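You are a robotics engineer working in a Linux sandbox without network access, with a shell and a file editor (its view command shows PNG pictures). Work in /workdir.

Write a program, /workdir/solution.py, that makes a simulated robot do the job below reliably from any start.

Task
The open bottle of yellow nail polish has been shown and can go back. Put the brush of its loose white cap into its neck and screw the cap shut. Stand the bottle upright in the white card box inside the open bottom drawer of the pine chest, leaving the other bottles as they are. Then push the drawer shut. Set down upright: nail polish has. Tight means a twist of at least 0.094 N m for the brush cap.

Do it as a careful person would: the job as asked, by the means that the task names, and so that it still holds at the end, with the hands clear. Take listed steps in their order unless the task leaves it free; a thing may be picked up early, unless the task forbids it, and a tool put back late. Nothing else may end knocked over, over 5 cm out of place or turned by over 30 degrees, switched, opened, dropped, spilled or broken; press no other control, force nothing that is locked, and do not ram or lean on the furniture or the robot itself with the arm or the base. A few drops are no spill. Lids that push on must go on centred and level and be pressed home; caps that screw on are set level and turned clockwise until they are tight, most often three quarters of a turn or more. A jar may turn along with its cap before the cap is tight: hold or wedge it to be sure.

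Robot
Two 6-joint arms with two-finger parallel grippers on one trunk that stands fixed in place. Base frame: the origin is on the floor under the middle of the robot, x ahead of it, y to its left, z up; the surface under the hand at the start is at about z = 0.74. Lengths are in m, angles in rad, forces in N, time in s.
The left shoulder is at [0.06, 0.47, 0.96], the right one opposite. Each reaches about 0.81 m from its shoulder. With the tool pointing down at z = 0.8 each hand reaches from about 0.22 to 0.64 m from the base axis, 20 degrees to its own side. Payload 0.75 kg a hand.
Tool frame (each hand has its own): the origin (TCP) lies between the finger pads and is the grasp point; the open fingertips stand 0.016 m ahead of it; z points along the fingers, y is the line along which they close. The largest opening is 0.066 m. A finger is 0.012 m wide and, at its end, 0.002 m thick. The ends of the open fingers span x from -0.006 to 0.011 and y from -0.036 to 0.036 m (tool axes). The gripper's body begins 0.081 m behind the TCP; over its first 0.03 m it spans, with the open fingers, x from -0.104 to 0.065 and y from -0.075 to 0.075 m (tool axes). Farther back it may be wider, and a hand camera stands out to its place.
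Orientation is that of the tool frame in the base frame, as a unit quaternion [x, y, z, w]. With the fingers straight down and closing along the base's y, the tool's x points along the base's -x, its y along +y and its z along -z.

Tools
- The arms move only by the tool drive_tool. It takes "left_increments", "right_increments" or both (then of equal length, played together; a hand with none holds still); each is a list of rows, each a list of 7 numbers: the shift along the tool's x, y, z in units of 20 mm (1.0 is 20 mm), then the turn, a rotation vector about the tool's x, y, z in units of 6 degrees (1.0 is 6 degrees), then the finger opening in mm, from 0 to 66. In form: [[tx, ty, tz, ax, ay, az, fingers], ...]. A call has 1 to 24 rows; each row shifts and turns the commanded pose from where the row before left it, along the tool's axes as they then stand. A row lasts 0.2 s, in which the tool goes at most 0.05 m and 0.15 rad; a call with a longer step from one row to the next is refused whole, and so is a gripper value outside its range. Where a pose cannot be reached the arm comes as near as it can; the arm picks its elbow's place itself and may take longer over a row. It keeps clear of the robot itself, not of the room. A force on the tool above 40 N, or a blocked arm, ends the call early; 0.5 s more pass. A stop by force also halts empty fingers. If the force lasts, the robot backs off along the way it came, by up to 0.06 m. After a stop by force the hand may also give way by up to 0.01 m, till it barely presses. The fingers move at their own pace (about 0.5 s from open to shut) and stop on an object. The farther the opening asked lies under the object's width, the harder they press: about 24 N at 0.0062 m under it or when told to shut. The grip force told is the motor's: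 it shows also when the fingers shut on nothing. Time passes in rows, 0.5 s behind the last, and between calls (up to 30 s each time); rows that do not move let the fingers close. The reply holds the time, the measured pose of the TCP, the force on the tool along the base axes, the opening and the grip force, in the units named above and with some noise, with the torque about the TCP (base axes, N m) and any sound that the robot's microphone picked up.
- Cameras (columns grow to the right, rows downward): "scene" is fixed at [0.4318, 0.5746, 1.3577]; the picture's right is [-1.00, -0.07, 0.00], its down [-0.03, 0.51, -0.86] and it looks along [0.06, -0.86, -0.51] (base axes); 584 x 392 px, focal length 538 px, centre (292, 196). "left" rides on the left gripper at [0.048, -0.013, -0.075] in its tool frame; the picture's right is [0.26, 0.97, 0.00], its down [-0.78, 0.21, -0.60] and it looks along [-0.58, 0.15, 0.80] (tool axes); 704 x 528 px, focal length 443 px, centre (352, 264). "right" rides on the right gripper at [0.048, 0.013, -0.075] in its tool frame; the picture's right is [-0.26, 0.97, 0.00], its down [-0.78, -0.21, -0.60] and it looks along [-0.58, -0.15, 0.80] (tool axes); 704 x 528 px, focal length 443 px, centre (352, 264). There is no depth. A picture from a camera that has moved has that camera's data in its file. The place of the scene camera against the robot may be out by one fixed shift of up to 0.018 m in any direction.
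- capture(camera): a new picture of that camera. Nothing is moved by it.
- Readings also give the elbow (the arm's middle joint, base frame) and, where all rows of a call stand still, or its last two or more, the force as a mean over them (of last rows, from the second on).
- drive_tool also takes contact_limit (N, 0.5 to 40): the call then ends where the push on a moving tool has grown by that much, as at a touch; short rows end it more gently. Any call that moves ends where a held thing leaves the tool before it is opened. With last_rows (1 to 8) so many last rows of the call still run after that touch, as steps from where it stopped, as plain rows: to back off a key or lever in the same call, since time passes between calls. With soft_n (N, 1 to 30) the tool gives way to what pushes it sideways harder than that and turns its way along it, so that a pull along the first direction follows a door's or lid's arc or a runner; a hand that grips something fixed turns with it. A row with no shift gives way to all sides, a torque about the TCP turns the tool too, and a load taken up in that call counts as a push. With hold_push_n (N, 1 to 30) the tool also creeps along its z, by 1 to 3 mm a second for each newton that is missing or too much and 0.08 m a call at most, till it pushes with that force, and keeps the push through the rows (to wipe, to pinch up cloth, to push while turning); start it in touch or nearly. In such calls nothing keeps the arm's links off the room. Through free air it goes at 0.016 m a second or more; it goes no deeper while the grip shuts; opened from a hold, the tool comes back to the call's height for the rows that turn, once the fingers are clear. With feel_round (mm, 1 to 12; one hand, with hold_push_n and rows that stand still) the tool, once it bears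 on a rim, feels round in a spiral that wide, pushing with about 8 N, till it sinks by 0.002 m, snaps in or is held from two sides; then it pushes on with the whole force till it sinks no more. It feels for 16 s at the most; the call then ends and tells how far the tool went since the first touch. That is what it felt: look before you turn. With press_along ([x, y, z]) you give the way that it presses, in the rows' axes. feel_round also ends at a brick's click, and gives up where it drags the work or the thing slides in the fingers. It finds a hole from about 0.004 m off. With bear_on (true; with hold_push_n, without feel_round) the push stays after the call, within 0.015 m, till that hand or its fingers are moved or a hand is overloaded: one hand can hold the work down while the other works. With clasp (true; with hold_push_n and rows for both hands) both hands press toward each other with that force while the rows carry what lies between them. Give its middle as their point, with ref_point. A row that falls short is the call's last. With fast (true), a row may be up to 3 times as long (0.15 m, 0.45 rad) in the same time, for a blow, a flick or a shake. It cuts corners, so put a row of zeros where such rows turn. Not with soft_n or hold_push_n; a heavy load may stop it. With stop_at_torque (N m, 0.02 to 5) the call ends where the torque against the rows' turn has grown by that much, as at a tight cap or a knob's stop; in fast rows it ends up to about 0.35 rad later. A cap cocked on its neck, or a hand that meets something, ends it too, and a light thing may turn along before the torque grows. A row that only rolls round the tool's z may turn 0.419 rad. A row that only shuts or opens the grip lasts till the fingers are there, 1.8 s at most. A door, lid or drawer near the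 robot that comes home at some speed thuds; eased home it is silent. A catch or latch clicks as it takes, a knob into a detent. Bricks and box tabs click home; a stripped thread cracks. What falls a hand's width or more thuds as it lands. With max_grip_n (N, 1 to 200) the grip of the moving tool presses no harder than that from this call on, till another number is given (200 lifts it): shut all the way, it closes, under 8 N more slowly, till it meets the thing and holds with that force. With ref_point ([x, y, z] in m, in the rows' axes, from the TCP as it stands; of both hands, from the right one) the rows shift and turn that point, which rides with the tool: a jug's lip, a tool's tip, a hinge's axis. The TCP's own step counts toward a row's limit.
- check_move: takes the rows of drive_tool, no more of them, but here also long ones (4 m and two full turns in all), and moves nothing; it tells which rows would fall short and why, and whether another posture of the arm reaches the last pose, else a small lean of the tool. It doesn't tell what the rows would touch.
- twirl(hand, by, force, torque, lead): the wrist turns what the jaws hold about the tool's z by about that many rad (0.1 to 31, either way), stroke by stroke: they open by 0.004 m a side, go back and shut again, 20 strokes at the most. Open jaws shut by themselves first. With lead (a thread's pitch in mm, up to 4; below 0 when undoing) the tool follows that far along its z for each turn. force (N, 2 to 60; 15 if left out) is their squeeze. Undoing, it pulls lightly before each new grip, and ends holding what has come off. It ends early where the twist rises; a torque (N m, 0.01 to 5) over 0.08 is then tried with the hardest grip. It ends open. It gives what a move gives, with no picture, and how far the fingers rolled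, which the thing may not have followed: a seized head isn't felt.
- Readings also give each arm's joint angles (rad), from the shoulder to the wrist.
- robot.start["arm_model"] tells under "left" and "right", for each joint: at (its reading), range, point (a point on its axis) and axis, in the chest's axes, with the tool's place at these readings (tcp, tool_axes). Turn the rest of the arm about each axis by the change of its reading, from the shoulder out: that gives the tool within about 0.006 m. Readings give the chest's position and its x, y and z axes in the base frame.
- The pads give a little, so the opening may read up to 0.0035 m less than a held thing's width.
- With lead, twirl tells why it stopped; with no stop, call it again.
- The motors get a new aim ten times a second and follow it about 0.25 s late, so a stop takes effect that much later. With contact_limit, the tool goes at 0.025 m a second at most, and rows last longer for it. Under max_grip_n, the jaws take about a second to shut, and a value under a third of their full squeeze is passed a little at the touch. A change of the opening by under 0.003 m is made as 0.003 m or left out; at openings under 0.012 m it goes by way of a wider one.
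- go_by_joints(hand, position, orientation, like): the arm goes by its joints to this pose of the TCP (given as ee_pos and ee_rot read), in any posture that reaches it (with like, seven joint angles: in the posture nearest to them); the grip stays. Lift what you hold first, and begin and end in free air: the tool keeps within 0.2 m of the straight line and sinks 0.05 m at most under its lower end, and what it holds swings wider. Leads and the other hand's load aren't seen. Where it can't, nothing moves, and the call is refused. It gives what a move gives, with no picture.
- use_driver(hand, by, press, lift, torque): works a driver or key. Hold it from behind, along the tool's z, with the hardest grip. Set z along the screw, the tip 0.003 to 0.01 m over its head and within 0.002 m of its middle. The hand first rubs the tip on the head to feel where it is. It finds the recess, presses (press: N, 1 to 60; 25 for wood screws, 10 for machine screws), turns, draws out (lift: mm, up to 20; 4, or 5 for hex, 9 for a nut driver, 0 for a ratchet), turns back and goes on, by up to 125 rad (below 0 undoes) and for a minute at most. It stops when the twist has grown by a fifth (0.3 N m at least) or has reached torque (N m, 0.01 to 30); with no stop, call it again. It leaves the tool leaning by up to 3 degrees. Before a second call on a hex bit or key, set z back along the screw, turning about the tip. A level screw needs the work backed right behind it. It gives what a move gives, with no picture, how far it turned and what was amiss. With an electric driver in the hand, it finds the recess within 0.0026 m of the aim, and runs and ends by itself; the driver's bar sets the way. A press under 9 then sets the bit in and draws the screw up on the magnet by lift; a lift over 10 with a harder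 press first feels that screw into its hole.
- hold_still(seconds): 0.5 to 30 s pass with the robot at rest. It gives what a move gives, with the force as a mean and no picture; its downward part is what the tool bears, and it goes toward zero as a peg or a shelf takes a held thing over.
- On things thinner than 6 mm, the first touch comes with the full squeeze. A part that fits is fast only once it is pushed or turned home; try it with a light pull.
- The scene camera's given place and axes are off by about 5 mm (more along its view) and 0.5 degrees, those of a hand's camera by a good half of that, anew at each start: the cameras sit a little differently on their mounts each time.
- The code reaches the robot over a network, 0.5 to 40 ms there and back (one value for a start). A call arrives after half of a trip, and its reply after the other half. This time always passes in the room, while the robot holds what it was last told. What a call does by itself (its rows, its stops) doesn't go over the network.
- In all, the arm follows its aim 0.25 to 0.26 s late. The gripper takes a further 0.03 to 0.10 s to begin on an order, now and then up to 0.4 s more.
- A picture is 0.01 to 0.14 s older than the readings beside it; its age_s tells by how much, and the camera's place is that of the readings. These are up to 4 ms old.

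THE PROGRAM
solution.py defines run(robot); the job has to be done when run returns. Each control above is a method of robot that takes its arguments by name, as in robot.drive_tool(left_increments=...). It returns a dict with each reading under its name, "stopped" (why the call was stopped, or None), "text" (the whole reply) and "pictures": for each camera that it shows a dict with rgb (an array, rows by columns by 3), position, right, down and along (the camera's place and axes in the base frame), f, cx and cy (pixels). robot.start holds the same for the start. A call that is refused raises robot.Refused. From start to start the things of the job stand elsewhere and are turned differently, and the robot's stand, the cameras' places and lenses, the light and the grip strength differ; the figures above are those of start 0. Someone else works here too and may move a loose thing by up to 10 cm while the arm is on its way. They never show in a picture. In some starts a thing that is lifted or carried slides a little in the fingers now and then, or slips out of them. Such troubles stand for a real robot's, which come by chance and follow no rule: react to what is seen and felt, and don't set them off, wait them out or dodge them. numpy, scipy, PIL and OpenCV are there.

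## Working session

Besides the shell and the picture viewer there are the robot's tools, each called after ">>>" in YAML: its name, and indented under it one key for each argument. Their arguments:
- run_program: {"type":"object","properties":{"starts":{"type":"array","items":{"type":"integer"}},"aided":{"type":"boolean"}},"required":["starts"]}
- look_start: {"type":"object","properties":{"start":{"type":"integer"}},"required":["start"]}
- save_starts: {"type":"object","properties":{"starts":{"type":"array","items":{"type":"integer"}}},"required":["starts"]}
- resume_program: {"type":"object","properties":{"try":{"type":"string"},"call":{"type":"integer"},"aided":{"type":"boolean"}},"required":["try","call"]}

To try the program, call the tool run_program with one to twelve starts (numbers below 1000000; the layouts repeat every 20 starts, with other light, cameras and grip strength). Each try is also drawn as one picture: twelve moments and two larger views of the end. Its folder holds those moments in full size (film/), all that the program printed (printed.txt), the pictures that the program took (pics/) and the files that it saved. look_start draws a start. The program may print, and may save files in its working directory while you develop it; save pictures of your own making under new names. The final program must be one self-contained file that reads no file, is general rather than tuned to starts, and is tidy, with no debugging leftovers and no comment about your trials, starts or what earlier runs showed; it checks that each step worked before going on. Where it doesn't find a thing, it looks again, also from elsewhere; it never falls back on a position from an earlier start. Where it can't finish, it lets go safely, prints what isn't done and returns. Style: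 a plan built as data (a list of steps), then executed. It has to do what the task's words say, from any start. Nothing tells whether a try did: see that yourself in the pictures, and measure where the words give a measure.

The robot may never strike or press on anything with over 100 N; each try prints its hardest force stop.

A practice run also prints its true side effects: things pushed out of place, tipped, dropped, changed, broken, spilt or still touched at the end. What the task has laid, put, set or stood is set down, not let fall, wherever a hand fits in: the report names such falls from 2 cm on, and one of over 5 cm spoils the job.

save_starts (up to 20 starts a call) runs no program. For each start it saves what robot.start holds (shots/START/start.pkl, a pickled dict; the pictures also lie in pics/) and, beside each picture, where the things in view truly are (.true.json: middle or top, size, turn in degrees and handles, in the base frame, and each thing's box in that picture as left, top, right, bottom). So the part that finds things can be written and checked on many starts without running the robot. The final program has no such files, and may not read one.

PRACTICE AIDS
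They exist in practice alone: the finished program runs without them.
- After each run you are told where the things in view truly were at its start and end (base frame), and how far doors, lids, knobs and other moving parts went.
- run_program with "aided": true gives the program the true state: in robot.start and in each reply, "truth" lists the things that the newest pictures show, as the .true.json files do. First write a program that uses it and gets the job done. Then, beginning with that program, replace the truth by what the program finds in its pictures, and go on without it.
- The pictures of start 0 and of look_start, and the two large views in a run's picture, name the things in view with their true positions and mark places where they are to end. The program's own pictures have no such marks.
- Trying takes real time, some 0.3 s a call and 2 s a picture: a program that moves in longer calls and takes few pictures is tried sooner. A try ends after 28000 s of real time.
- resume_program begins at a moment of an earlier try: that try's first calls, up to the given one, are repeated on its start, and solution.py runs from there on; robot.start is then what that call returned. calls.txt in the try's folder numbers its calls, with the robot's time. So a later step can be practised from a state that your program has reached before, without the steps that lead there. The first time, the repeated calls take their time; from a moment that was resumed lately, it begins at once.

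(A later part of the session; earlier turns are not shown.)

View /workdir/v/a.png

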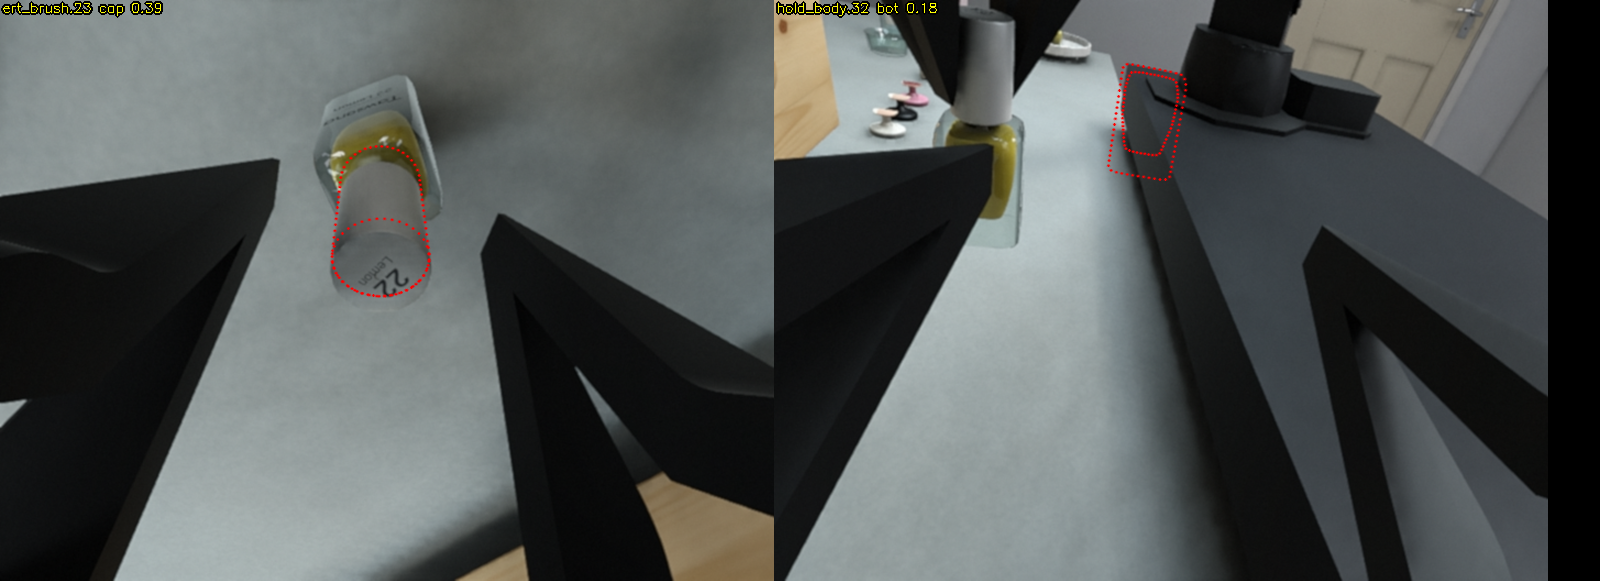

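```bash
cd /workdir && ls && wc -l p*.py dev.py && cat p0_head.py p1_vision.py
```

```text
M.pkl
c4.py
crops.py
dev.py
ed.py
kin.py
lg.sh
mk.sh
mont.py
off.py
old
p0_head.py
p1_vision.py
p2_things.py
p3_arm.py
p4_skills.py
p5_steps.py
pics
runs
sh.py
shape.pkl
shots
show.py
solution.py
start0
summ.py
t1.py
t2.py
t3.py
t4.py
v
x1.py
  102 p0_head.py
  119 p1_vision.py
  130 p2_things.py
  224 p3_arm.py
  207 p4_skills.py
  369 p5_steps.py
   74 dev.py
 1225 total
"""Cap the yellow nail polish, put it in the card box of the open drawer and shut the drawer.

Lengths are in mm and angles in rad, in the base frame as each arm reads it.
"""
import itertools
from collections import Counter, namedtuple

import cv2
import numpy as np
from scipy import ndimage
from scipy.spatial.transform import Rotation

UP = np.array([0.0, 0.0, 1.0])
TABLE = 740.0

Pose = namedtuple("Pose", "at axes")


class Trouble(Exception):
    """A step did not work out."""


def check(condition, trouble):
    if not condition:
        raise Trouble(trouble)


# ---------------------------------------------------------------- geometry

def unit(vector):
    vector = np.asarray(vector, float)
    return vector / np.linalg.norm(vector, axis=-1, keepdims=True)


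def turn(vector):
    return Rotation.from_rotvec(vector).as_matrix()


def rotvec(matrix):
    return Rotation.from_matrix(matrix).as_rotvec()


def upright(at, yaw=0.0):
    return Pose(np.array(at, float), turn(UP * yaw))


def down(yaw, pitch=0.0):
    """Tool axes with the fingers down; the side away from the camera faces `yaw`, and `pitch` tips the fingers that way."""
    return turn(UP * yaw) @ turn([0, -pitch, 0]) @ np.diag([-1.0, 1.0, -1.0])


def place(pose, points):
    return pose.at + np.asarray(points, float) @ pose.axes.T


def local(pose, points):
    return (np.asarray(points, float) - pose.at) @ pose.axes


def compose(pose, inner):
    return Pose(place(pose, inner.at), pose.axes @ inner.axes)


def relative(pose, other):
    return Pose(local(pose, other.at), pose.axes.T @ other.axes)


def difference(pose, other):
    return np.r_[pose.at - other.at, rotvec(pose.axes @ other.axes.T)]


def righting(pose):
    """The least turn that makes a thing upright."""
    axis = np.cross(pose.axes[:, 2], UP)
    return turn(axis / np.sinc(np.radians(lean(pose)) / np.pi))


def heading(vector):
    return float(np.arctan2(vector[1], vector[0]))


def lean(pose):
    """Degrees by which a thing is off upright."""
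    return float(np.degrees(np.arccos(np.clip(pose.axes[2, 2], -1, 1))))


def wrap(angle, period=2 * np.pi):
    return (angle + period / 2) % period - period / 2


def ring(radius, z, power=2.0, count=48):
    """A circle, or with a higher power a rounded square."""
    angle = np.linspace(0, 2 * np.pi, count, endpoint=False)
    flat = np.c_[np.cos(angle), np.sin(angle)]
    flat /= (np.abs(flat) ** power).sum(1, keepdims=True) ** (1 / power)
    return np.c_[radius * flat, np.full(count, z)]


def block(*spans):
    return np.array(list(itertools.product(*spans)), float)


# ---------------------------------------------------------------- fitting outlines to pictures

ANY_EDGE, DARK_INSIDE, LIGHT_INSIDE, YELLOW_INSIDE, PINE_INSIDE = range(5)
Fit = namedtuple("Fit", "pose score")
NOTHING = Fit(None, 0.0)


class View:
    """A picture with its camera's pose."""

    def __init__(self, picture):
        self.rgb = cv2.GaussianBlur(picture["rgb"].astype(np.float32), (0, 0), 0.7)
        self.focal, self.centre = picture["f"], np.array([picture["cx"], picture["cy"]]) - 0.5
        axes = Rotation.from_matrix(np.c_[picture["right"], picture["down"], picture["along"]]).as_matrix()
        self.camera = Pose(np.array(picture["position"]) * 1000, axes)
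        self.tool = None
        self.clear = np.zeros(self.rgb.shape[:2], np.uint8)
        self.clear[3:-3, 3:-3] = 1

    def pixels(self, points):
        seen = local(self.camera, points)
        return self.centre + self.focal * seen[..., :2] / np.maximum(seen[..., 2:], 1.0)

    def at_height(self, pixels, z):
        flat = (np.asarray(pixels, float) - self.centre) / self.focal
        ray = np.concatenate([flat, np.ones_like(flat[..., :1])], -1) @ self.camera.axes.T
        return self.camera.at + ray * (z - self.camera.at[2]) / ray[..., 2:]

    def sample(self, pixels, image=None):
        grid = np.asarray(pixels, np.float32).reshape(len(pixels), -1, 2)
        values = cv2.remap(self.rgb if image is None else image, grid[..., 0], grid[..., 1], cv2.INTER_LINEAR,
                           borderMode=cv2.BORDER_REPLICATE)
        return values.reshape(*np.shape(pixels)[:-1], -1)

    def shows(self, pixels):
        return self.sample(pixels, self.clear)[..., 0] > 0

    def screen(self, points):
        """Mark the part of the picture that a convex thing hides."""
        hull = cv2.convexHull(np.round(self.pixels(points)).astype(np.int32))
        cv2.fillConvexPoly(self.clear, hull, 0)
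        cv2.polylines(self.clear, [hull], True, 0, 6)

    def curve(self, points, count, kind=ANY_EDGE):
        """Marks along a line in space: points, normals in the picture (to the left of its way) and kind of edge."""
        points = np.asarray(points, float)
        steps = np.diff(self.pixels(points), axis=0)
        length = np.linalg.norm(steps, axis=1) + 1e-9
        along = (np.arange(count) + 0.5) / count * length.sum()
        i = np.searchsorted(np.cumsum(length), along)
        part = 1 + (along - np.cumsum(length)[i]) / length[i]
        return (points[i] + part[:, None] * (points[i + 1] - points[i]),
                steps[i][:, ::-1] * [1, -1] / length[i, None], np.full(count, kind))

    def silhouette(self, cloud, count, kind=ANY_EDGE):
        hull = cv2.convexHull(self.pixels(cloud).astype(np.float32), returnPoints=False).ravel()
        return self.curve(cloud[np.r_[hull, hull[0]]], count, kind)


def joined(*marks):
    return tuple(np.concatenate(part) for part in zip(*marks))


def contrast(change, kinds):
    """How well a change of colour, from inside to outside, suits each kind of edge."""
    light = change.mean(-1)
    yellow = change[..., 2] - change[..., :2].mean(-1)
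    pine = change[..., 2] - change[..., 0]
    return np.choose(kinds, [np.sqrt((change ** 2).mean(-1)), light, -light, yellow, pine]).clip(0)


def find_edges(view, pixels, normals, kinds, reach):
    """How far along its normal the edge of each mark lies, and how clear it is (0 to 1)."""
    way = np.arange(-reach - 1, reach + 1.01, 0.5)
    line = pixels[:, None] + way[:, None] * normals[:, None]
    profile = sum(view.sample(line + aside * (normals[:, ::-1] * [1, -1])[:, None]) for aside in (-1, 0, 1)) / 3
    slope, way = contrast(profile[:, 2:] - profile[:, :-2], kinds[:, None]), way[2:-2]
    before, here, after = slope[:, :-2], slope[:, 1:-1], slope[:, 2:]
    peaks = here * ((here >= before) & (here >= after) & view.shows(line[:, 2:-2]))
    top = np.arange(len(pixels)), np.argmax(peaks * np.exp(-0.5 * (way / reach) ** 2), 1)
    bend = np.minimum(before[top] - 2 * here[top] + after[top], -1e-6)
    return way[top[1]] + 0.25 * np.clip((before[top] - after[top]) / bend, -1, 1), np.minimum(peaks[top] / 5, 1)


def refine(view, outline, guess, spread, reaches=(6, 4, 3, 2, 2)):
    """Fit a thing's outline to the picture. `spread` tells how far the guess may be off: in x, y, z and about them."""
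    pose, stiff = guess, 1 / np.array(spread, float) ** 2
    for reach in reaches:
        points, normals, kinds = outline(view, pose)
        pixels, seen = view.pixels(points), local(view.camera, points)
        offset, weight = find_edges(view, pixels, normals, kinds, reach)
        grad = np.c_[normals, -(normals * seen[:, :2]).sum(1) / seen[:, 2]] * view.focal / seen[:, 2:] @ view.camera.axes.T
        jac = np.c_[grad, np.cross(points - pose.at, grad)]
        gone, step = difference(pose, guess), np.zeros(6)
        for scale in np.geomspace(reach, max(0.4, reach / 6), 5):
            trust = weight / (1 + ((offset - jac @ step) / scale) ** 2)
            step = np.linalg.solve(jac.T * trust @ jac + np.diag(stiff), jac.T * trust @ offset - stiff * gone)
        pose = Pose(pose.at + step[:3], turn(step[3:]) @ pose.axes)
    shown = view.shows(pixels)
    return Fit(pose, float((weight * (abs(offset - jac @ step) < 1))[shown].sum() / max(shown.sum(), 0.3 * len(shown))))


def search(view, outline, poses, reach, step=2):
    """The one of these poses whose outline fits best, once it is shifted across the view by up to `reach` pixels."""
    shifts, soft = block(*[np.arange(-reach, reach + 0.1, step)] * 2), cv2.GaussianBlur(view.rgb, (0, 0), 0.6 * step)
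    fits = []
    for pose in poses:
        points, normals, kinds = outline(view, pose)
        pixels = view.pixels(points) + shifts[:, None]
        change = view.sample(pixels + 0.75 * step * normals, soft) - view.sample(pixels - 0.75 * step * normals, soft)
        shown, strength = view.shows(pixels), contrast(change, kinds)
        score = (strength / (strength + 10) * shown).sum(1) / np.maximum(shown.sum(1), 0.5 * len(points))
        shift = shifts[np.argmax(score)] * local(view.camera, points)[:, 2].mean() / view.focal
        fits.append(Fit(Pose(pose.at + view.camera.axes[:, :2] @ shift, pose.axes), score.max()))
    return best(fits).pose


def best(fits):
    return max(fits, key=lambda fit: fit.score, default=NOTHING)
```

```bash
cd /workdir && cat p2_things.py
```

```text
def spot(view, outline, guesses, slack, tilt=0.05, twist=0.1):
    """Fit a thing that is within `slack` of one of the guesses, `tilt` off their upright and `twist` off their turn."""
    ray = guesses[0].at - view.camera.at
    depth = np.linalg.norm(ray)
    reach, stride = slack * view.focal / depth, depth ** 2 / (6 * view.focal)
    step, deeper = max(2, reach / 10), stride * np.arange(-int(slack / stride), slack / stride + 1e-6)
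    pose = search(view, outline, [Pose(guess.at + unit(ray) * d, guess.axes) for guess in guesses for d in deeper], reach, step)
    return refine(view, outline, pose, [slack, slack, slack, tilt, tilt, twist], (max(6, 2 * step), 4, 3, 2, 2))


# ---------------------------------------------------------------- the things, and how they look

# The pose of the cap is at the middle of its top, that of the bottle at the middle of its foot, that of the box at the
# middle of its rim, and that of the drawer at the middle of its front's upper outer edge, with x into the chest.
CAP_LENGTH, NECK_HEIGHT, LOOSE_HEIGHT, SHUT_HEIGHT = 58.4, 50.0, 70.2, 67.4
BOX_DEPTH, BOX_HALF, FRONT_TOP = 34.0, np.array([30.2, 98.6]), TABLE + 186
CAP = np.vstack([ring(8.42, 0), ring(8.5, -26.8)])
BRUSH = np.vstack([ring(2.4, -26.8), ring(2.4, -CAP_LENGTH)])
POLISH = np.vstack([ring(half, z, 3.94) for half, z in
                    ((7.39, 7.8), (7.99, 9.8), (10.05, 20.2), (10.33, 29.6), (9.82, 32.5), (9.17, 34.3))])
GLASS = np.vstack([ring(12.9, 0.3, 6.55), ring(12.18, 35.9, 6.55)])
FRONT = block([0, 17.3], [-170, 170], [-148, 0])


def finger_clouds(opening):
    """Corners of the two fingers in the tool's frame."""
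    corners = np.array([[8.2, 0, 16], [-1.65, 0, 16], [8.2, 1.83, 16], [-1.65, 1.83, 16],
                        [20, 0, -44], [20, 27.7, -44], [-19.3, 4.8, -34], [-19.3, 23, -34]])
    return [(corners + [0, opening / 2, 0]) * [1, side, 1] for side in (-1, 1)]


def fingertips_outline(opening):
    edge = np.array([[12.11, 10.44, -4], [8.2, 1.83, 16], [8.2, 0, 16], [-1.65, 0, 16], [-8.72, 1.91, -4]])
    edges = [((edge + [0, opening / 2, 0]) * [1, side, 1])[::-side] for side in (-1, 1)]
    return lambda view, tool: joined(*[view.curve(place(tool, edge), 44, DARK_INSIDE) for edge in edges])


def cap_outline(view, pose):
    cloud = place(pose, CAP)
    return joined(view.silhouette(cloud, 72), view.curve(cloud[np.r_[:48, 0]], 36))


def bottle_outline(view, pose):
    return joined(view.silhouette(place(pose, POLISH), 60, YELLOW_INSIDE), view.silhouette(place(pose, GLASS), 60))


def front_outline(view, pose):
    corners = place(pose, FRONT)
    hull = cv2.convexHull(view.pixels(corners).astype(np.float32), returnPoints=False).ravel()
    return joined(*[view.curve(corners[[a, b]], 20, PINE_INSIDE) for a, b in zip(hull, np.roll(hull, -1))])


def box_outline(view, pose):
    corners = np.array([[-1, -1, 0], [-1, 1, 0], [1, 1, 0], [1, -1, 0], [-1, -1, 0]])
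    rims = place(pose, corners * [*BOX_HALF, 0]), place(pose, corners[::-1] * [*BOX_HALF - 2.1, 0])
    return joined(*[view.curve(rim[i:i + 2], 20, LIGHT_INSIDE) for rim in rims for i in range(4)])


def quarter_turns(pose):
    """The turns to try for the square bottle."""
    return [Pose(pose.at, pose.axes @ turn(UP * yaw)) for yaw in np.radians(np.arange(0, 90, 10))]


def white(rgb):
    return rgb.min(-1)


def yellow(rgb):
    red, green, blue = np.moveaxis(rgb, -1, 0)
    return (green - blue - 1.5 * abs(red - green)) / (green + 20)


def patches(view, colour, z, front, count=5):
    """The most marked small patches of a colour on the table before the robot."""
    grid = np.stack(np.meshgrid(np.arange(140, 560, 2.0), np.arange(-320, 260, 2.0), [z]), -1)[:, :, 0]
    pixels, beside = view.pixels(grid), local(front, grid)
    level = ndimage.gaussian_filter(colour(view.sample(pixels)), 1.5)
    level -= ndimage.grey_opening(level, 19)
    level = ndimage.gaussian_filter(level, 2) * view.shows(pixels) * ((beside[..., 0] < 0) | (abs(beside[..., 1]) > 170))
    peaks = (level == ndimage.maximum_filter(level, 13)) & (level > 0)
    return grid[peaks][np.argsort(-level[peaks])[:count]]


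def on_table(view, fit, height):
    """Of a thing seen from afar the direction is surer than the distance."""
    if fit.pose is None or abs(fit.pose.at[2] - TABLE - height) > 30:
        return NOTHING
    return Fit(upright(view.at_height(view.pixels(fit.pose.at), TABLE + height), heading(fit.pose.axes[:, 0])), fit.score)


def find_cap(view, front):
    return best(on_table(view, spot(view, cap_outline, [upright(at + UP * 12)], 10, 0.03), CAP_LENGTH)
                for at in patches(view, white, TABLE + CAP_LENGTH - 12, front))


def find_bottle(view, front):
    return best(on_table(view, spot(view, bottle_outline, quarter_turns(upright(at - UP * 24)), 10, 0.03), 0)
                for at in patches(view, yellow, TABLE + 24, front, 2))


def find_front(view):
    rows = [[upright([x, y, FRONT_TOP], yaw) for x, yaw in block(range(360, 600, 20), (-0.08, 0, 0.08))] for y in range(-400, -90, 25)]
    return best(spot_front(view, search(view, front_outline, poses, 12, 4)) for poses in rows)


def spot_front(view, guess):
    return refine(view, front_outline, guess, [20, 20, 10, 0.05, 0.05, 0.1], (20, 14, 10, 6, 4, 3, 2))


def find_box(view, front):
    poses = [Pose(place(front, [x, y, -90]), front.axes @ turn(UP * yaw))
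             for x, y, yaw in block((60, 85), range(-60, 61, 20), np.arange(-0.18, 0.19, 0.03))]
    return spot_box(view, search(view, box_outline, poses, 20))


def spot_box(view, guess):
    return best(refine(view, box_outline, Pose(place(guess, shift), guess.axes), [10, 10, 6, 0.01, 0.01, 0.05], (4, 3, 3, 2, 2))
                for shift in block((-4, 0, 4), range(-21, 22, 3), [0]))


def free_place(view, box):
    """The middle of the longest bare stretch of the box's floor, in the box's frame, and the stretch's length."""
    along = np.arange(8 - BOX_HALF[1], BOX_HALF[1] - 8, 1.0)
    grid = np.stack(np.meshgrid(np.arange(-16, 17, 1.0), along, [-BOX_DEPTH]), -1)[:, :, 0]
    floor = np.log(view.sample(view.pixels(place(box, grid))) + 30)
    busy = np.abs(ndimage.gaussian_filter(floor, (1, 1, 0)) - ndimage.gaussian_filter(floor, (4, 4, 0)))[:, 3:-3].max((1, 2))
    room = ndimage.distance_transform_edt(np.r_[False, busy < 0.08, False])[1:-1]
    return np.array([0, along[np.argmax(room)], -BOX_DEPTH]), 2 * room.max()
```

```bash
cd /workdir && cat p3_arm.py
```

```text
# ---------------------------------------------------------------- the arms

JOINTS = [0, 1, 3, 4, 5, 6]
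ROLL = np.array([0, 0, 0, 0, 0, 1.0])
GRIP_FORCE, WIDE_OPEN = 24, 66.0


class Stopped(Trouble):
    """The robot ended a move early."""


class Chain:
    """Kinematics of one arm."""

    def __init__(self, start, hand):
        model, origin = start["arm_model"][hand], np.array(start["chest position"]) * 1000
        self.rest, self.axes = np.array(model["at"])[JOINTS], unit(np.array(model["axis"])[JOINTS])
        self.points = np.array(model["point"])[JOINTS] * 1000 + origin
        self.low, self.high = np.array(model["range"])[JOINTS].T
        self.tool = Pose(np.array(model["tcp"]) * 1000 + origin, Rotation.from_matrix(np.transpose(model["tool_axes"])).as_matrix())

    def forward(self, q):
        """The tool's pose and its Jacobian."""
        link, axes, points = upright([0, 0, 0]), [], []
        for axis, point, step in zip(self.axes, self.points, turn(self.axes * (q - self.rest)[:, None])):
            axes.append(link.axes @ axis)
            points.append(place(link, point))
            link = Pose(place(link, point - step @ point), link.axes @ step)
        tool = compose(link, self.tool)
        return tool, np.vstack([np.cross(axes, tool.at - points).T, np.transpose(axes)])

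    def inverse(self, goal, q):
        """The joint angles near `q` for a pose, and by how much they miss it."""
        weight = np.array([1, 1, 1, 200, 200, 200.0])
        for _ in range(40):
            tool, jac = self.forward(q)
            miss, jac = difference(goal, tool) * weight, jac * weight[:, None]
            if abs(miss).max() < 0.01:
                break
            step = np.linalg.solve(jac.T @ jac + np.eye(6), jac.T @ miss)
            q = np.clip(q + step * min(1, 0.3 / abs(step).max()), self.low, self.high)
        return q, np.linalg.norm(miss)


class Arm:
    """One arm. A joint moves only once its command leads it enough to beat its friction; the leads are learnt and fed forward.

    `skew` turns the tool's axes as they are read into those that the pictures show.
    """

    LEAD = np.array([[-3.5, 3.5], [-32, 6], [-10, 10], [-6, 6], [-7, 4], [-5, 5]]) * 1e-3
    PLAY = np.array([2.2, 12, 6.5, 4.5, 4, 6]) * 1e-3
    RISK = np.array([0.15, 0.5, 0.25, 0.2, 0.15, 0.2]) ** 2
    STIFFNESS = np.array([150, 150, 150, 20, 20, 10]) * 1e3

    def __init__(self, robot, hand):
        self.robot, self.hand, self.chain = robot, hand, Chain(robot.start, hand)
        self.skew, self.lead, self.aim, self.opening = np.eye(3), self.LEAD.copy(), None, WIDE_OPEN
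        self.read(robot.start)
        camera = View(robot.start["pictures"][hand]).camera
        self.lens = Pose(local(self.tool, camera.at), self.chain.tool.axes.T @ camera.axes)

    def call(self, control, **arguments):
        try:
            reply = getattr(self.robot, control)(**arguments)
        except self.robot.Refused as refusal:
            raise Trouble(f"the {self.hand} hand's move was refused: {refusal}") from None
        self.read(reply)
        if reply["stopped"]:
            self.aim = None
            raise Stopped(reply["stopped"])

    def read(self, reply):
        at, axes, angles, width, force, torque = (np.array(reply[f"{self.hand}_{name}"]) for name in
                                                  ("ee_pos", "ee_rot", "joint angles", "grip_width", "ft_force", "torque"))
        self.reading = Pose(at * 1000, Rotation.from_quat(axes).as_matrix())
        self.q = self.chain.inverse(self.reading, angles[JOINTS])[0]
        self.width, self.force, self.twist = float(width) * 1000, force, -torque @ self.reading.axes[:, 2]

    @property
    def tool(self):
        return Pose(self.reading.at, self.skew @ self.reading.axes)

    @property
    def yaw(self):
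        return wrap(heading(self.tool.axes[:, 1]) - np.pi / 2)

    @property
    def grips(self):
        return self.opening == 0 and self.width > 10

    def bearing(self, at):
        return heading(at - self.chain.points[0])

    def distance(self, at):
        return np.hypot(*(at - self.chain.points[0])[:2])

    def resting(self, q):
        """The command that holds the joints at `q`."""
        return q + self.lead.mean(1)

    def pushing(self, q, force):
        """The command that holds the joints at `q` while the tool pushes with this force."""
        return self.resting(q) + self.chain.forward(q)[1][:3].T @ force / self.STIFFNESS

    def swing(self, q):
        """Go to these joint angles in one move, which also makes the commanded pose known."""
        aim = self.chain.forward(self.resting(q))[0]
        self.call("go_by_joints", hand=self.hand, position=(aim.at / 1000).tolist(), like=np.insert(q, 2, 0.0).tolist(),
                  orientation=Rotation.from_matrix(aim.axes).as_quat().tolist())
        self.aim = aim

    def drive(self, rows, **options):
        for i in range(0, len(rows), 24):
            increments = [[*np.ravel(row).tolist(), self.opening] for row in rows[i:i + 24]]
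            self.call("drive_tool", **{f"{self.hand}_increments": increments}, **options)

    def send(self, commands):
        """Command these joint angles one after another."""
        if self.aim is None:
            self.swing(self.q)
        rows = []
        for q in commands:
            start, self.aim = self.aim, self.chain.forward(q)[0]
            shift, spin = local(start, self.aim.at), rotvec(start.axes.T @ self.aim.axes)
            count = int(max(np.linalg.norm(shift) / 45, np.linalg.norm(spin) / 0.145)) + 1
            rows += [np.array([shift @ turn(spin * i / count) / 20, np.degrees(spin) / 6]) / count for i in range(count)]
        self.drive(rows)
        check(np.linalg.norm(self.aim.at - self.reading.at) < 45, f"the {self.hand} hand does not follow")

    def fingers(self, opening):
        self.opening = float(opening)
        self.drive(np.zeros((3, 6)), max_grip_n=GRIP_FORCE)

    def from_above(self, goal):
        """Rough joint angles for a pose with the fingers down."""
        bearing, side = self.bearing(goal.at), np.sign(self.chain.axes[0, 2])
        return np.array([side * bearing, 0.5, 1.2, 0, 1.4, side * wrap(bearing - heading(goal.axes[:, 1]) + np.pi / 2)])

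    def solve(self, goal, like=None):
        """Joint angles for a pose. Where it is too far off, the fingers lean outward as little as will do."""
        bearing, axes = self.bearing(goal.at), self.skew.T @ goal.axes
        for tilt in np.arange(0, 0.6, 0.025):
            leaning = Pose(goal.at, turn(tilt * np.array([np.sin(bearing), -np.cos(bearing), 0])) @ axes)
            for seed in (self.q, self.from_above(goal)) if like is None else (np.array(like, float),):
                q, miss = self.chain.inverse(leaning, seed)
                if miss < 0.3 and q[2] > 0.5:
                    return q
        raise Trouble(f"the {self.hand} hand does not reach {np.round(goal.at)}")

    def glide(self, goal, pace=25):
        """Go along a straight line, `pace` mm a row."""
        start, q0, q1 = self.reading.at, self.q, self.solve(goal)
        count = int(max(np.linalg.norm(goal.at - start) / pace, abs(q1 - q0).max() / 0.13)) + 1
        path = [q0]
        for part in np.arange(1, count + 1) / count:
            q = q0 + (q1 - q0) * part
            path.append(self.chain.inverse(Pose(start + (goal.at - start) * part, self.chain.forward(q)[0].axes), q)[0])
        steps = np.diff(path, axis=0)
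        commands = [q + self.lead_for(step * count) for q, step in zip(path, [steps[0], *steps])]
        self.send(commands + commands[-1:] * 2 + [self.resting(q1)])
        self.learn(np.where(abs(steps[-1]) > 0.002, steps[-1], 0), 0.5 * np.clip(q1 - self.q, -self.PLAY, self.PLAY))

    def shift(self, by, pace=25):
        self.glide(Pose(self.tool.at + by, self.tool.axes), pace)

    def roll(self, q, angle, force=(0, 0, 0)):
        """Turn the wrist alone, from the joint angles `q` on; clockwise is positive."""
        path = q + np.linspace(0, angle, int(abs(angle) / 0.14) + 2)[:, None] * ROLL
        self.send([self.pushing(step, np.array(force, float)) for step in [*path, path[-1]]])
        return path[-1]

    def lead_for(self, step):
        return np.where(abs(step) > 0.001, self.lead[range(6), (step > 0).astype(int)], self.lead.mean(1))

    def learn(self, step, change):
        self.lead[range(6), (step > 0).astype(int)] += (step != 0) * change
        self.lead = np.clip(self.lead, self.LEAD - 2 * self.PLAY[:, None], self.LEAD + 2 * self.PLAY[:, None])

    def settle(self, goal, across=0.5, along=1.5, degrees=0.7):
        """Nudge as few joints as will do, until the tool is within these bounds of the pose."""
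        goal = self.chain.forward(self.solve(goal))[0]
        weight = 1 / np.r_[across, across, along, np.radians([degrees, degrees, 3 * degrees])]
        for _ in range(12):
            miss = difference(goal, self.reading) * weight
            if max(np.hypot(*miss[:2]), abs(miss[2]), np.hypot(*miss[3:5]), abs(miss[5])) < 1:
                return
            q, jac, choices = self.q, self.chain.forward(self.q)[1] * weight[:, None], []
            for used in block(*[(0, 1)] * 6)[1:]:
                step = used * np.linalg.lstsq(jac * used, miss, rcond=1e-4)[0]
                choices.append((((jac @ step - miss) ** 2).sum() / 4 + self.RISK @ used, step))
            step = min(choices, key=lambda choice: choice[0])[1]
            self.send([q + step + self.lead_for(np.sign(step))] * 3 + [self.resting(q + step)])
            short = q + step - self.q
            harder = np.sign(step) * (0.2 * self.PLAY + np.minimum(abs(step), 0.4 * self.PLAY))
            self.learn(step, np.where(short * step > 0.7 * step ** 2, harder, 0.6 * np.clip(short, -self.PLAY, self.PLAY)))

    def move(self, goal, pace=10, **bounds):
        if np.linalg.norm(goal.at - self.tool.at) > 6 or abs(self.solve(goal) - self.q).max() > 0.05:
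            self.glide(goal, pace)
        self.settle(goal, **bounds)

    def look(self):
        self.call("hold_still", seconds=0.5)
        view = View(self.robot.capture(camera=self.hand)["pictures"][self.hand])
        view.tool = Pose(self.tool.at, self.skew @ view.camera.axes @ self.lens.axes.T)
        view.camera = compose(view.tool, self.lens)
        return view

    def beyond_fingers(self, view):
        for cloud in finger_clouds(self.width):
            view.screen(place(view.tool, cloud))
        return view

    def correct(self, rotation, pose):
        """Add to the skew; gives a pose that has just been seen as it is then."""
        self.skew = rotation @ self.skew
        return Pose(self.tool.at + rotation @ (pose.at - self.tool.at), rotation @ pose.axes)

    def level(self, pose):
        """Learn the skew from a thing that stands upright."""
        return self.correct(righting(pose), pose)
```

```bash
cd /workdir && cat p4_skills.py
```

```text
# ---------------------------------------------------------------- seeing and handling

CAP_GRIP, BODY_GRIP = 10.0, 33.0            # the grasp point, below the cap's top and above the bottle's foot
CAP_OPENING, BODY_OPENING = 44, 52
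HOVER = TABLE + 125                         # from here up the gripper's body passes over the drawer
PARK = {"left": Pose(np.array([280.0, 310, 990]), down(0.6)), "right": Pose(np.array([300.0, -300, 1050]), down(1.57, -0.2))}


class Job:
    """The arms, and what is known of the things."""

    def __init__(self, robot):
        self.arms = self.left, self.right = Arm(robot, "left"), Arm(robot, "right")
        self.worker = self.right            # the hand that has the cap in its care
        self.front = self.box = self.berth = self.cap = self.bottle = None
        self.held = None                    # the cap's pose in that hand, while it is there
        self.capped = self.aloft = self.tight = False


def sure(fit, name, score=0.55):
    check(fit.score > score, f"the {name} is not seen where it should be")
    return fit.pose


def raised(pose, by):
    return Pose(pose.at + UP * by, pose.axes)


def see_cap(job, view, slack, tilts=(0,)):
    guesses = [Pose(job.cap.at, turn(view.tool.axes[:, 1] * tilt) @ job.cap.axes) for tilt in tilts]
    job.cap = sure(spot(view, cap_outline, guesses, slack, 0.08, 1e-4), "cap")
    view.screen(place(job.cap, CAP))


def see_held_cap(job, view):
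    job.cap = compose(view.tool, job.held)
    see_cap(job, view, 7, (0, -0.12, 0.12))
    job.held = relative(view.tool, job.cap)
    view.screen(place(job.cap, BRUSH))


def see_bottle(job, arm, view, slack, any_turn=False, tilt=0.003):
    guesses = quarter_turns(job.bottle) if any_turn else [job.bottle]
    job.bottle = sure(spot(arm.beyond_fingers(view), bottle_outline, guesses, slack, tilt), "bottle", 0.5)


def see_capped_bottle(job, arm, view):
    """Find the bottle under the cap that has just been seen; gives the height of the two together."""
    job.bottle = Pose(place(job.cap, [0, 0, -LOOSE_HEIGHT + 1]), job.cap.axes)
    see_bottle(job, arm, view, 4, any_turn=True, tilt=0.02)
    return local(job.bottle, job.cap.at)[2]


def hand_cloud(opening):
    """Points on the outside of the gripper, in the tool's frame."""
    sections = [block(xs, np.array([-1, 1]) * (opening / 2 + y), [z]) for xs, y, z in
                (((-2, 8), 2, 16), ((-9, 12), 10, -4), ((-16, 16), 19, -24), ((-25, 25), 28, -60))]
    parts = [block(xs, ys, (z, z - 25, z - 50)) for xs, ys, z in
             (((-26, 0, 26), range(-75, 76, 15), -81), ((-38, 38), (-30, 0, 30), -81), ((50, 68), (-21, 0, 21), -75),
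              (range(-125, -40, 15), (-25, 0, 25), -95))]
    return np.vstack(sections + parts)


def room(job, points, others=()):
    """How far these points are from the drawer, its knob and other things that stand on the table."""
    solids = [(compose(job.front, upright([150, 0, -100])), (150, 170, 100)), (compose(job.front, upright([-20, 0, -56])), 21)]
    solids += [(upright([*thing.at[:2], TABLE]), (14, 14, CAP_LENGTH)) for thing in others]
    return min(np.linalg.norm((abs(local(pose, points)) - half).clip(0), axis=-1).min() for pose, half in solids)


def free_yaw(job, arm, at, opening, others=(), square_to=None):
    """The hand's turn that leaves it most room at a place, if need be with the fingers square to a thing."""
    def merit(roll):
        yaw = arm.bearing(at) - roll
        askew = 0 if square_to is None else abs(wrap(yaw - heading(square_to.axes[:, 0]), np.pi / 2))
        return min(room(job, place(Pose(at, down(yaw)), hand_cloud(opening)), others), 30) - abs(roll) - 30 * askew
    roll = max(np.arange(-2.8, 2.81, 0.04), key=merit)
    return arm.bearing(at) - roll


def rise(arm, z=HOVER):
    if arm.tool.at[2] < z - 5:
        arm.shift(UP * (z - arm.tool.at[2]), pace=10)


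def hover(arm, at, yaw):
    rise(arm)
    arm.glide(Pose(np.array([*at[:2], HOVER]), down(yaw)))


def park(arm):
    fingers = arm.tool.axes[:, 2]
    if fingers[2] > -0.5:
        arm.shift(-70 * fingers, pace=15)
        arm.shift(-70 * fingers + 60 * UP)
        arm.swing(arm.solve(PARK[arm.hand], like=arm.from_above(PARK[arm.hand])))
    elif np.linalg.norm(arm.tool.at - PARK[arm.hand].at) > 20:
        rise(arm)
        arm.glide(PARK[arm.hand], pace=40)


def look_from(job, arm, at, yaw, pitch=0.0):
    park(job.left if arm is job.right else job.right)
    arm.glide(Pose(np.array(at, float), down(yaw, pitch)), pace=40)
    view = arm.beyond_fingers(arm.look())
    if arm.grips:
        view.screen(place(compose(view.tool, job.held), np.vstack([CAP, GLASS - UP * SHUT_HEIGHT if job.aloft else BRUSH])))
    return view


def release(job, arm, opening):
    arm.fingers(opening)
    if arm is job.worker:
        job.held = None


def carry_cap(job, arm, top, spin=0.0):
    """The tool's pose that has the held cap upright, turned by `spin`, with its top at this place."""
    axes = turn(UP * spin) @ righting(compose(arm.tool, job.held)) @ arm.tool.axes
    return Pose(top - axes @ job.held.at, axes)


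def grip_cap(job, arm, yaw, standing=False):
    """Close in on the cap from above, or from around it, and grip it. A cap that stands free shows the true upright."""
    heights = [30, -CAP_GRIP] if arm.tool.at[2] > job.cap.at[2] + 20 else [-CAP_GRIP]
    for height in heights + [-CAP_GRIP] * 3:
        goal = Pose(job.cap.at + UP * height, down(yaw))
        arm.move(goal, **({} if height < 0 else {"across": 2, "along": 4, "degrees": 1.5}))
        see_cap(job, arm.look(), 6)
        if standing:
            check(lean(job.cap) < 6, "the cap leans")
            job.cap = arm.level(job.cap)
        miss = local(arm.tool, job.cap.at) + [0, 0, CAP_GRIP]
        if np.hypot(*miss[:2]) < 0.9 and abs(miss[2]) < 2.2:
            break
    check(np.hypot(*miss[:2]) < 2.5, "the fingers do not line up with the cap")
    job.worker, job.held = arm, relative(arm.tool, job.cap)
    arm.fingers(0)
    check(15 < arm.width < 19, f"the fingers have closed to {arm.width:.1f} mm, not on the cap")


def see_on_table(job, arm, slack):
    """Look at the bottle as it stands on the table, with its cap if that is on."""
    view = arm.look()
    if job.capped:
        job.cap = upright(job.bottle.at + UP * LOOSE_HEIGHT)
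        see_cap(job, view, slack)
        return see_capped_bottle(job, arm, view)
    see_bottle(job, arm, view, slack, any_turn=True)


def move_bottle(job, arm, to):
    """Lift the bottle a little by its body and stand it at another place."""
    others = [] if job.capped or job.held else [job.cap]
    park(job.left if arm is job.right else job.right)
    arm.fingers(BODY_OPENING)
    hover(arm, job.bottle.at, free_yaw(job, arm, job.bottle.at + UP * BODY_GRIP, BODY_OPENING, others, job.bottle))
    for slack, height in (25, 85), (6, BODY_GRIP):
        see_on_table(job, arm, slack)
        yaw = arm.yaw + wrap(heading(job.bottle.axes[:, 0]) - arm.yaw, np.pi / 2)
        arm.move(Pose(job.bottle.at + UP * height, down(yaw)), across=1.2, degrees=1.5)
    arm.fingers(0)
    check(22 < arm.width < 33, f"the fingers have closed to {arm.width:.1f} mm, not on the bottle")
    start, way = arm.tool, np.array([*(to - job.bottle.at)[:2], 0])
    arm.move(raised(start, 12), pace=4, across=3, along=3, degrees=2)
    arm.glide(Pose(start.at + way + UP * 12, start.axes), pace=10)
    arm.move(Pose(start.at + way + UP * 2, start.axes), pace=4, across=3, degrees=1.5)
    arm.shift(-UP * 3, pace=2)
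    arm.fingers(BODY_OPENING)
    arm.glide(raised(arm.tool, 50), pace=10)
    job.bottle = Pose(job.bottle.at + way, job.bottle.axes)
    see_on_table(job, arm, 8)


def open_place(job, arms, others=()):
    """The nearest place for the bottle that these arms reach with ease and where a hand can turn all round."""
    places = [at for at in block(range(240, 350, 10), range(-130, 50, 10), [job.bottle.at[2]])
              if is_open(job, at, 15) and all(arm.distance(at) < 570 for arm in arms)
              and all(np.hypot(*(thing.at - at)[:2]) > 70 for thing in others)]
    check(places, "there is no open place on the table")
    return min(places, key=lambda at: np.linalg.norm(at - job.bottle.at))


def is_open(job, at, spare=0):
    return room(job, at + UP * 170) > 148 + spare and 300 + spare < job.right.distance(at) < 560 - spare and at[0] > 200


def set_down(job, arm):
    """Lower whatever a hand holds onto the table below it, and let go."""
    if arm.grips:
        height = BODY_GRIP if arm.width > 21 else (SHUT_HEIGHT if job.capped else CAP_LENGTH) - CAP_GRIP
        arm.shift(UP * min(0, TABLE + height - arm.tool.at[2]), pace=5)
    if arm.opening == 0:
        release(job, arm, BODY_OPENING)


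def withdraw(job):
    """Bring the hands back up from whatever they were at. Only a cap that is off the bottle is kept."""
    for arm in job.arms:
        if job.capped or not (arm.grips and arm.width < 21):
            set_down(job, arm)
        if arm.tool.axes[2, 2] > -0.5:
            park(arm)
        rise(arm)
    job.aloft = False
```

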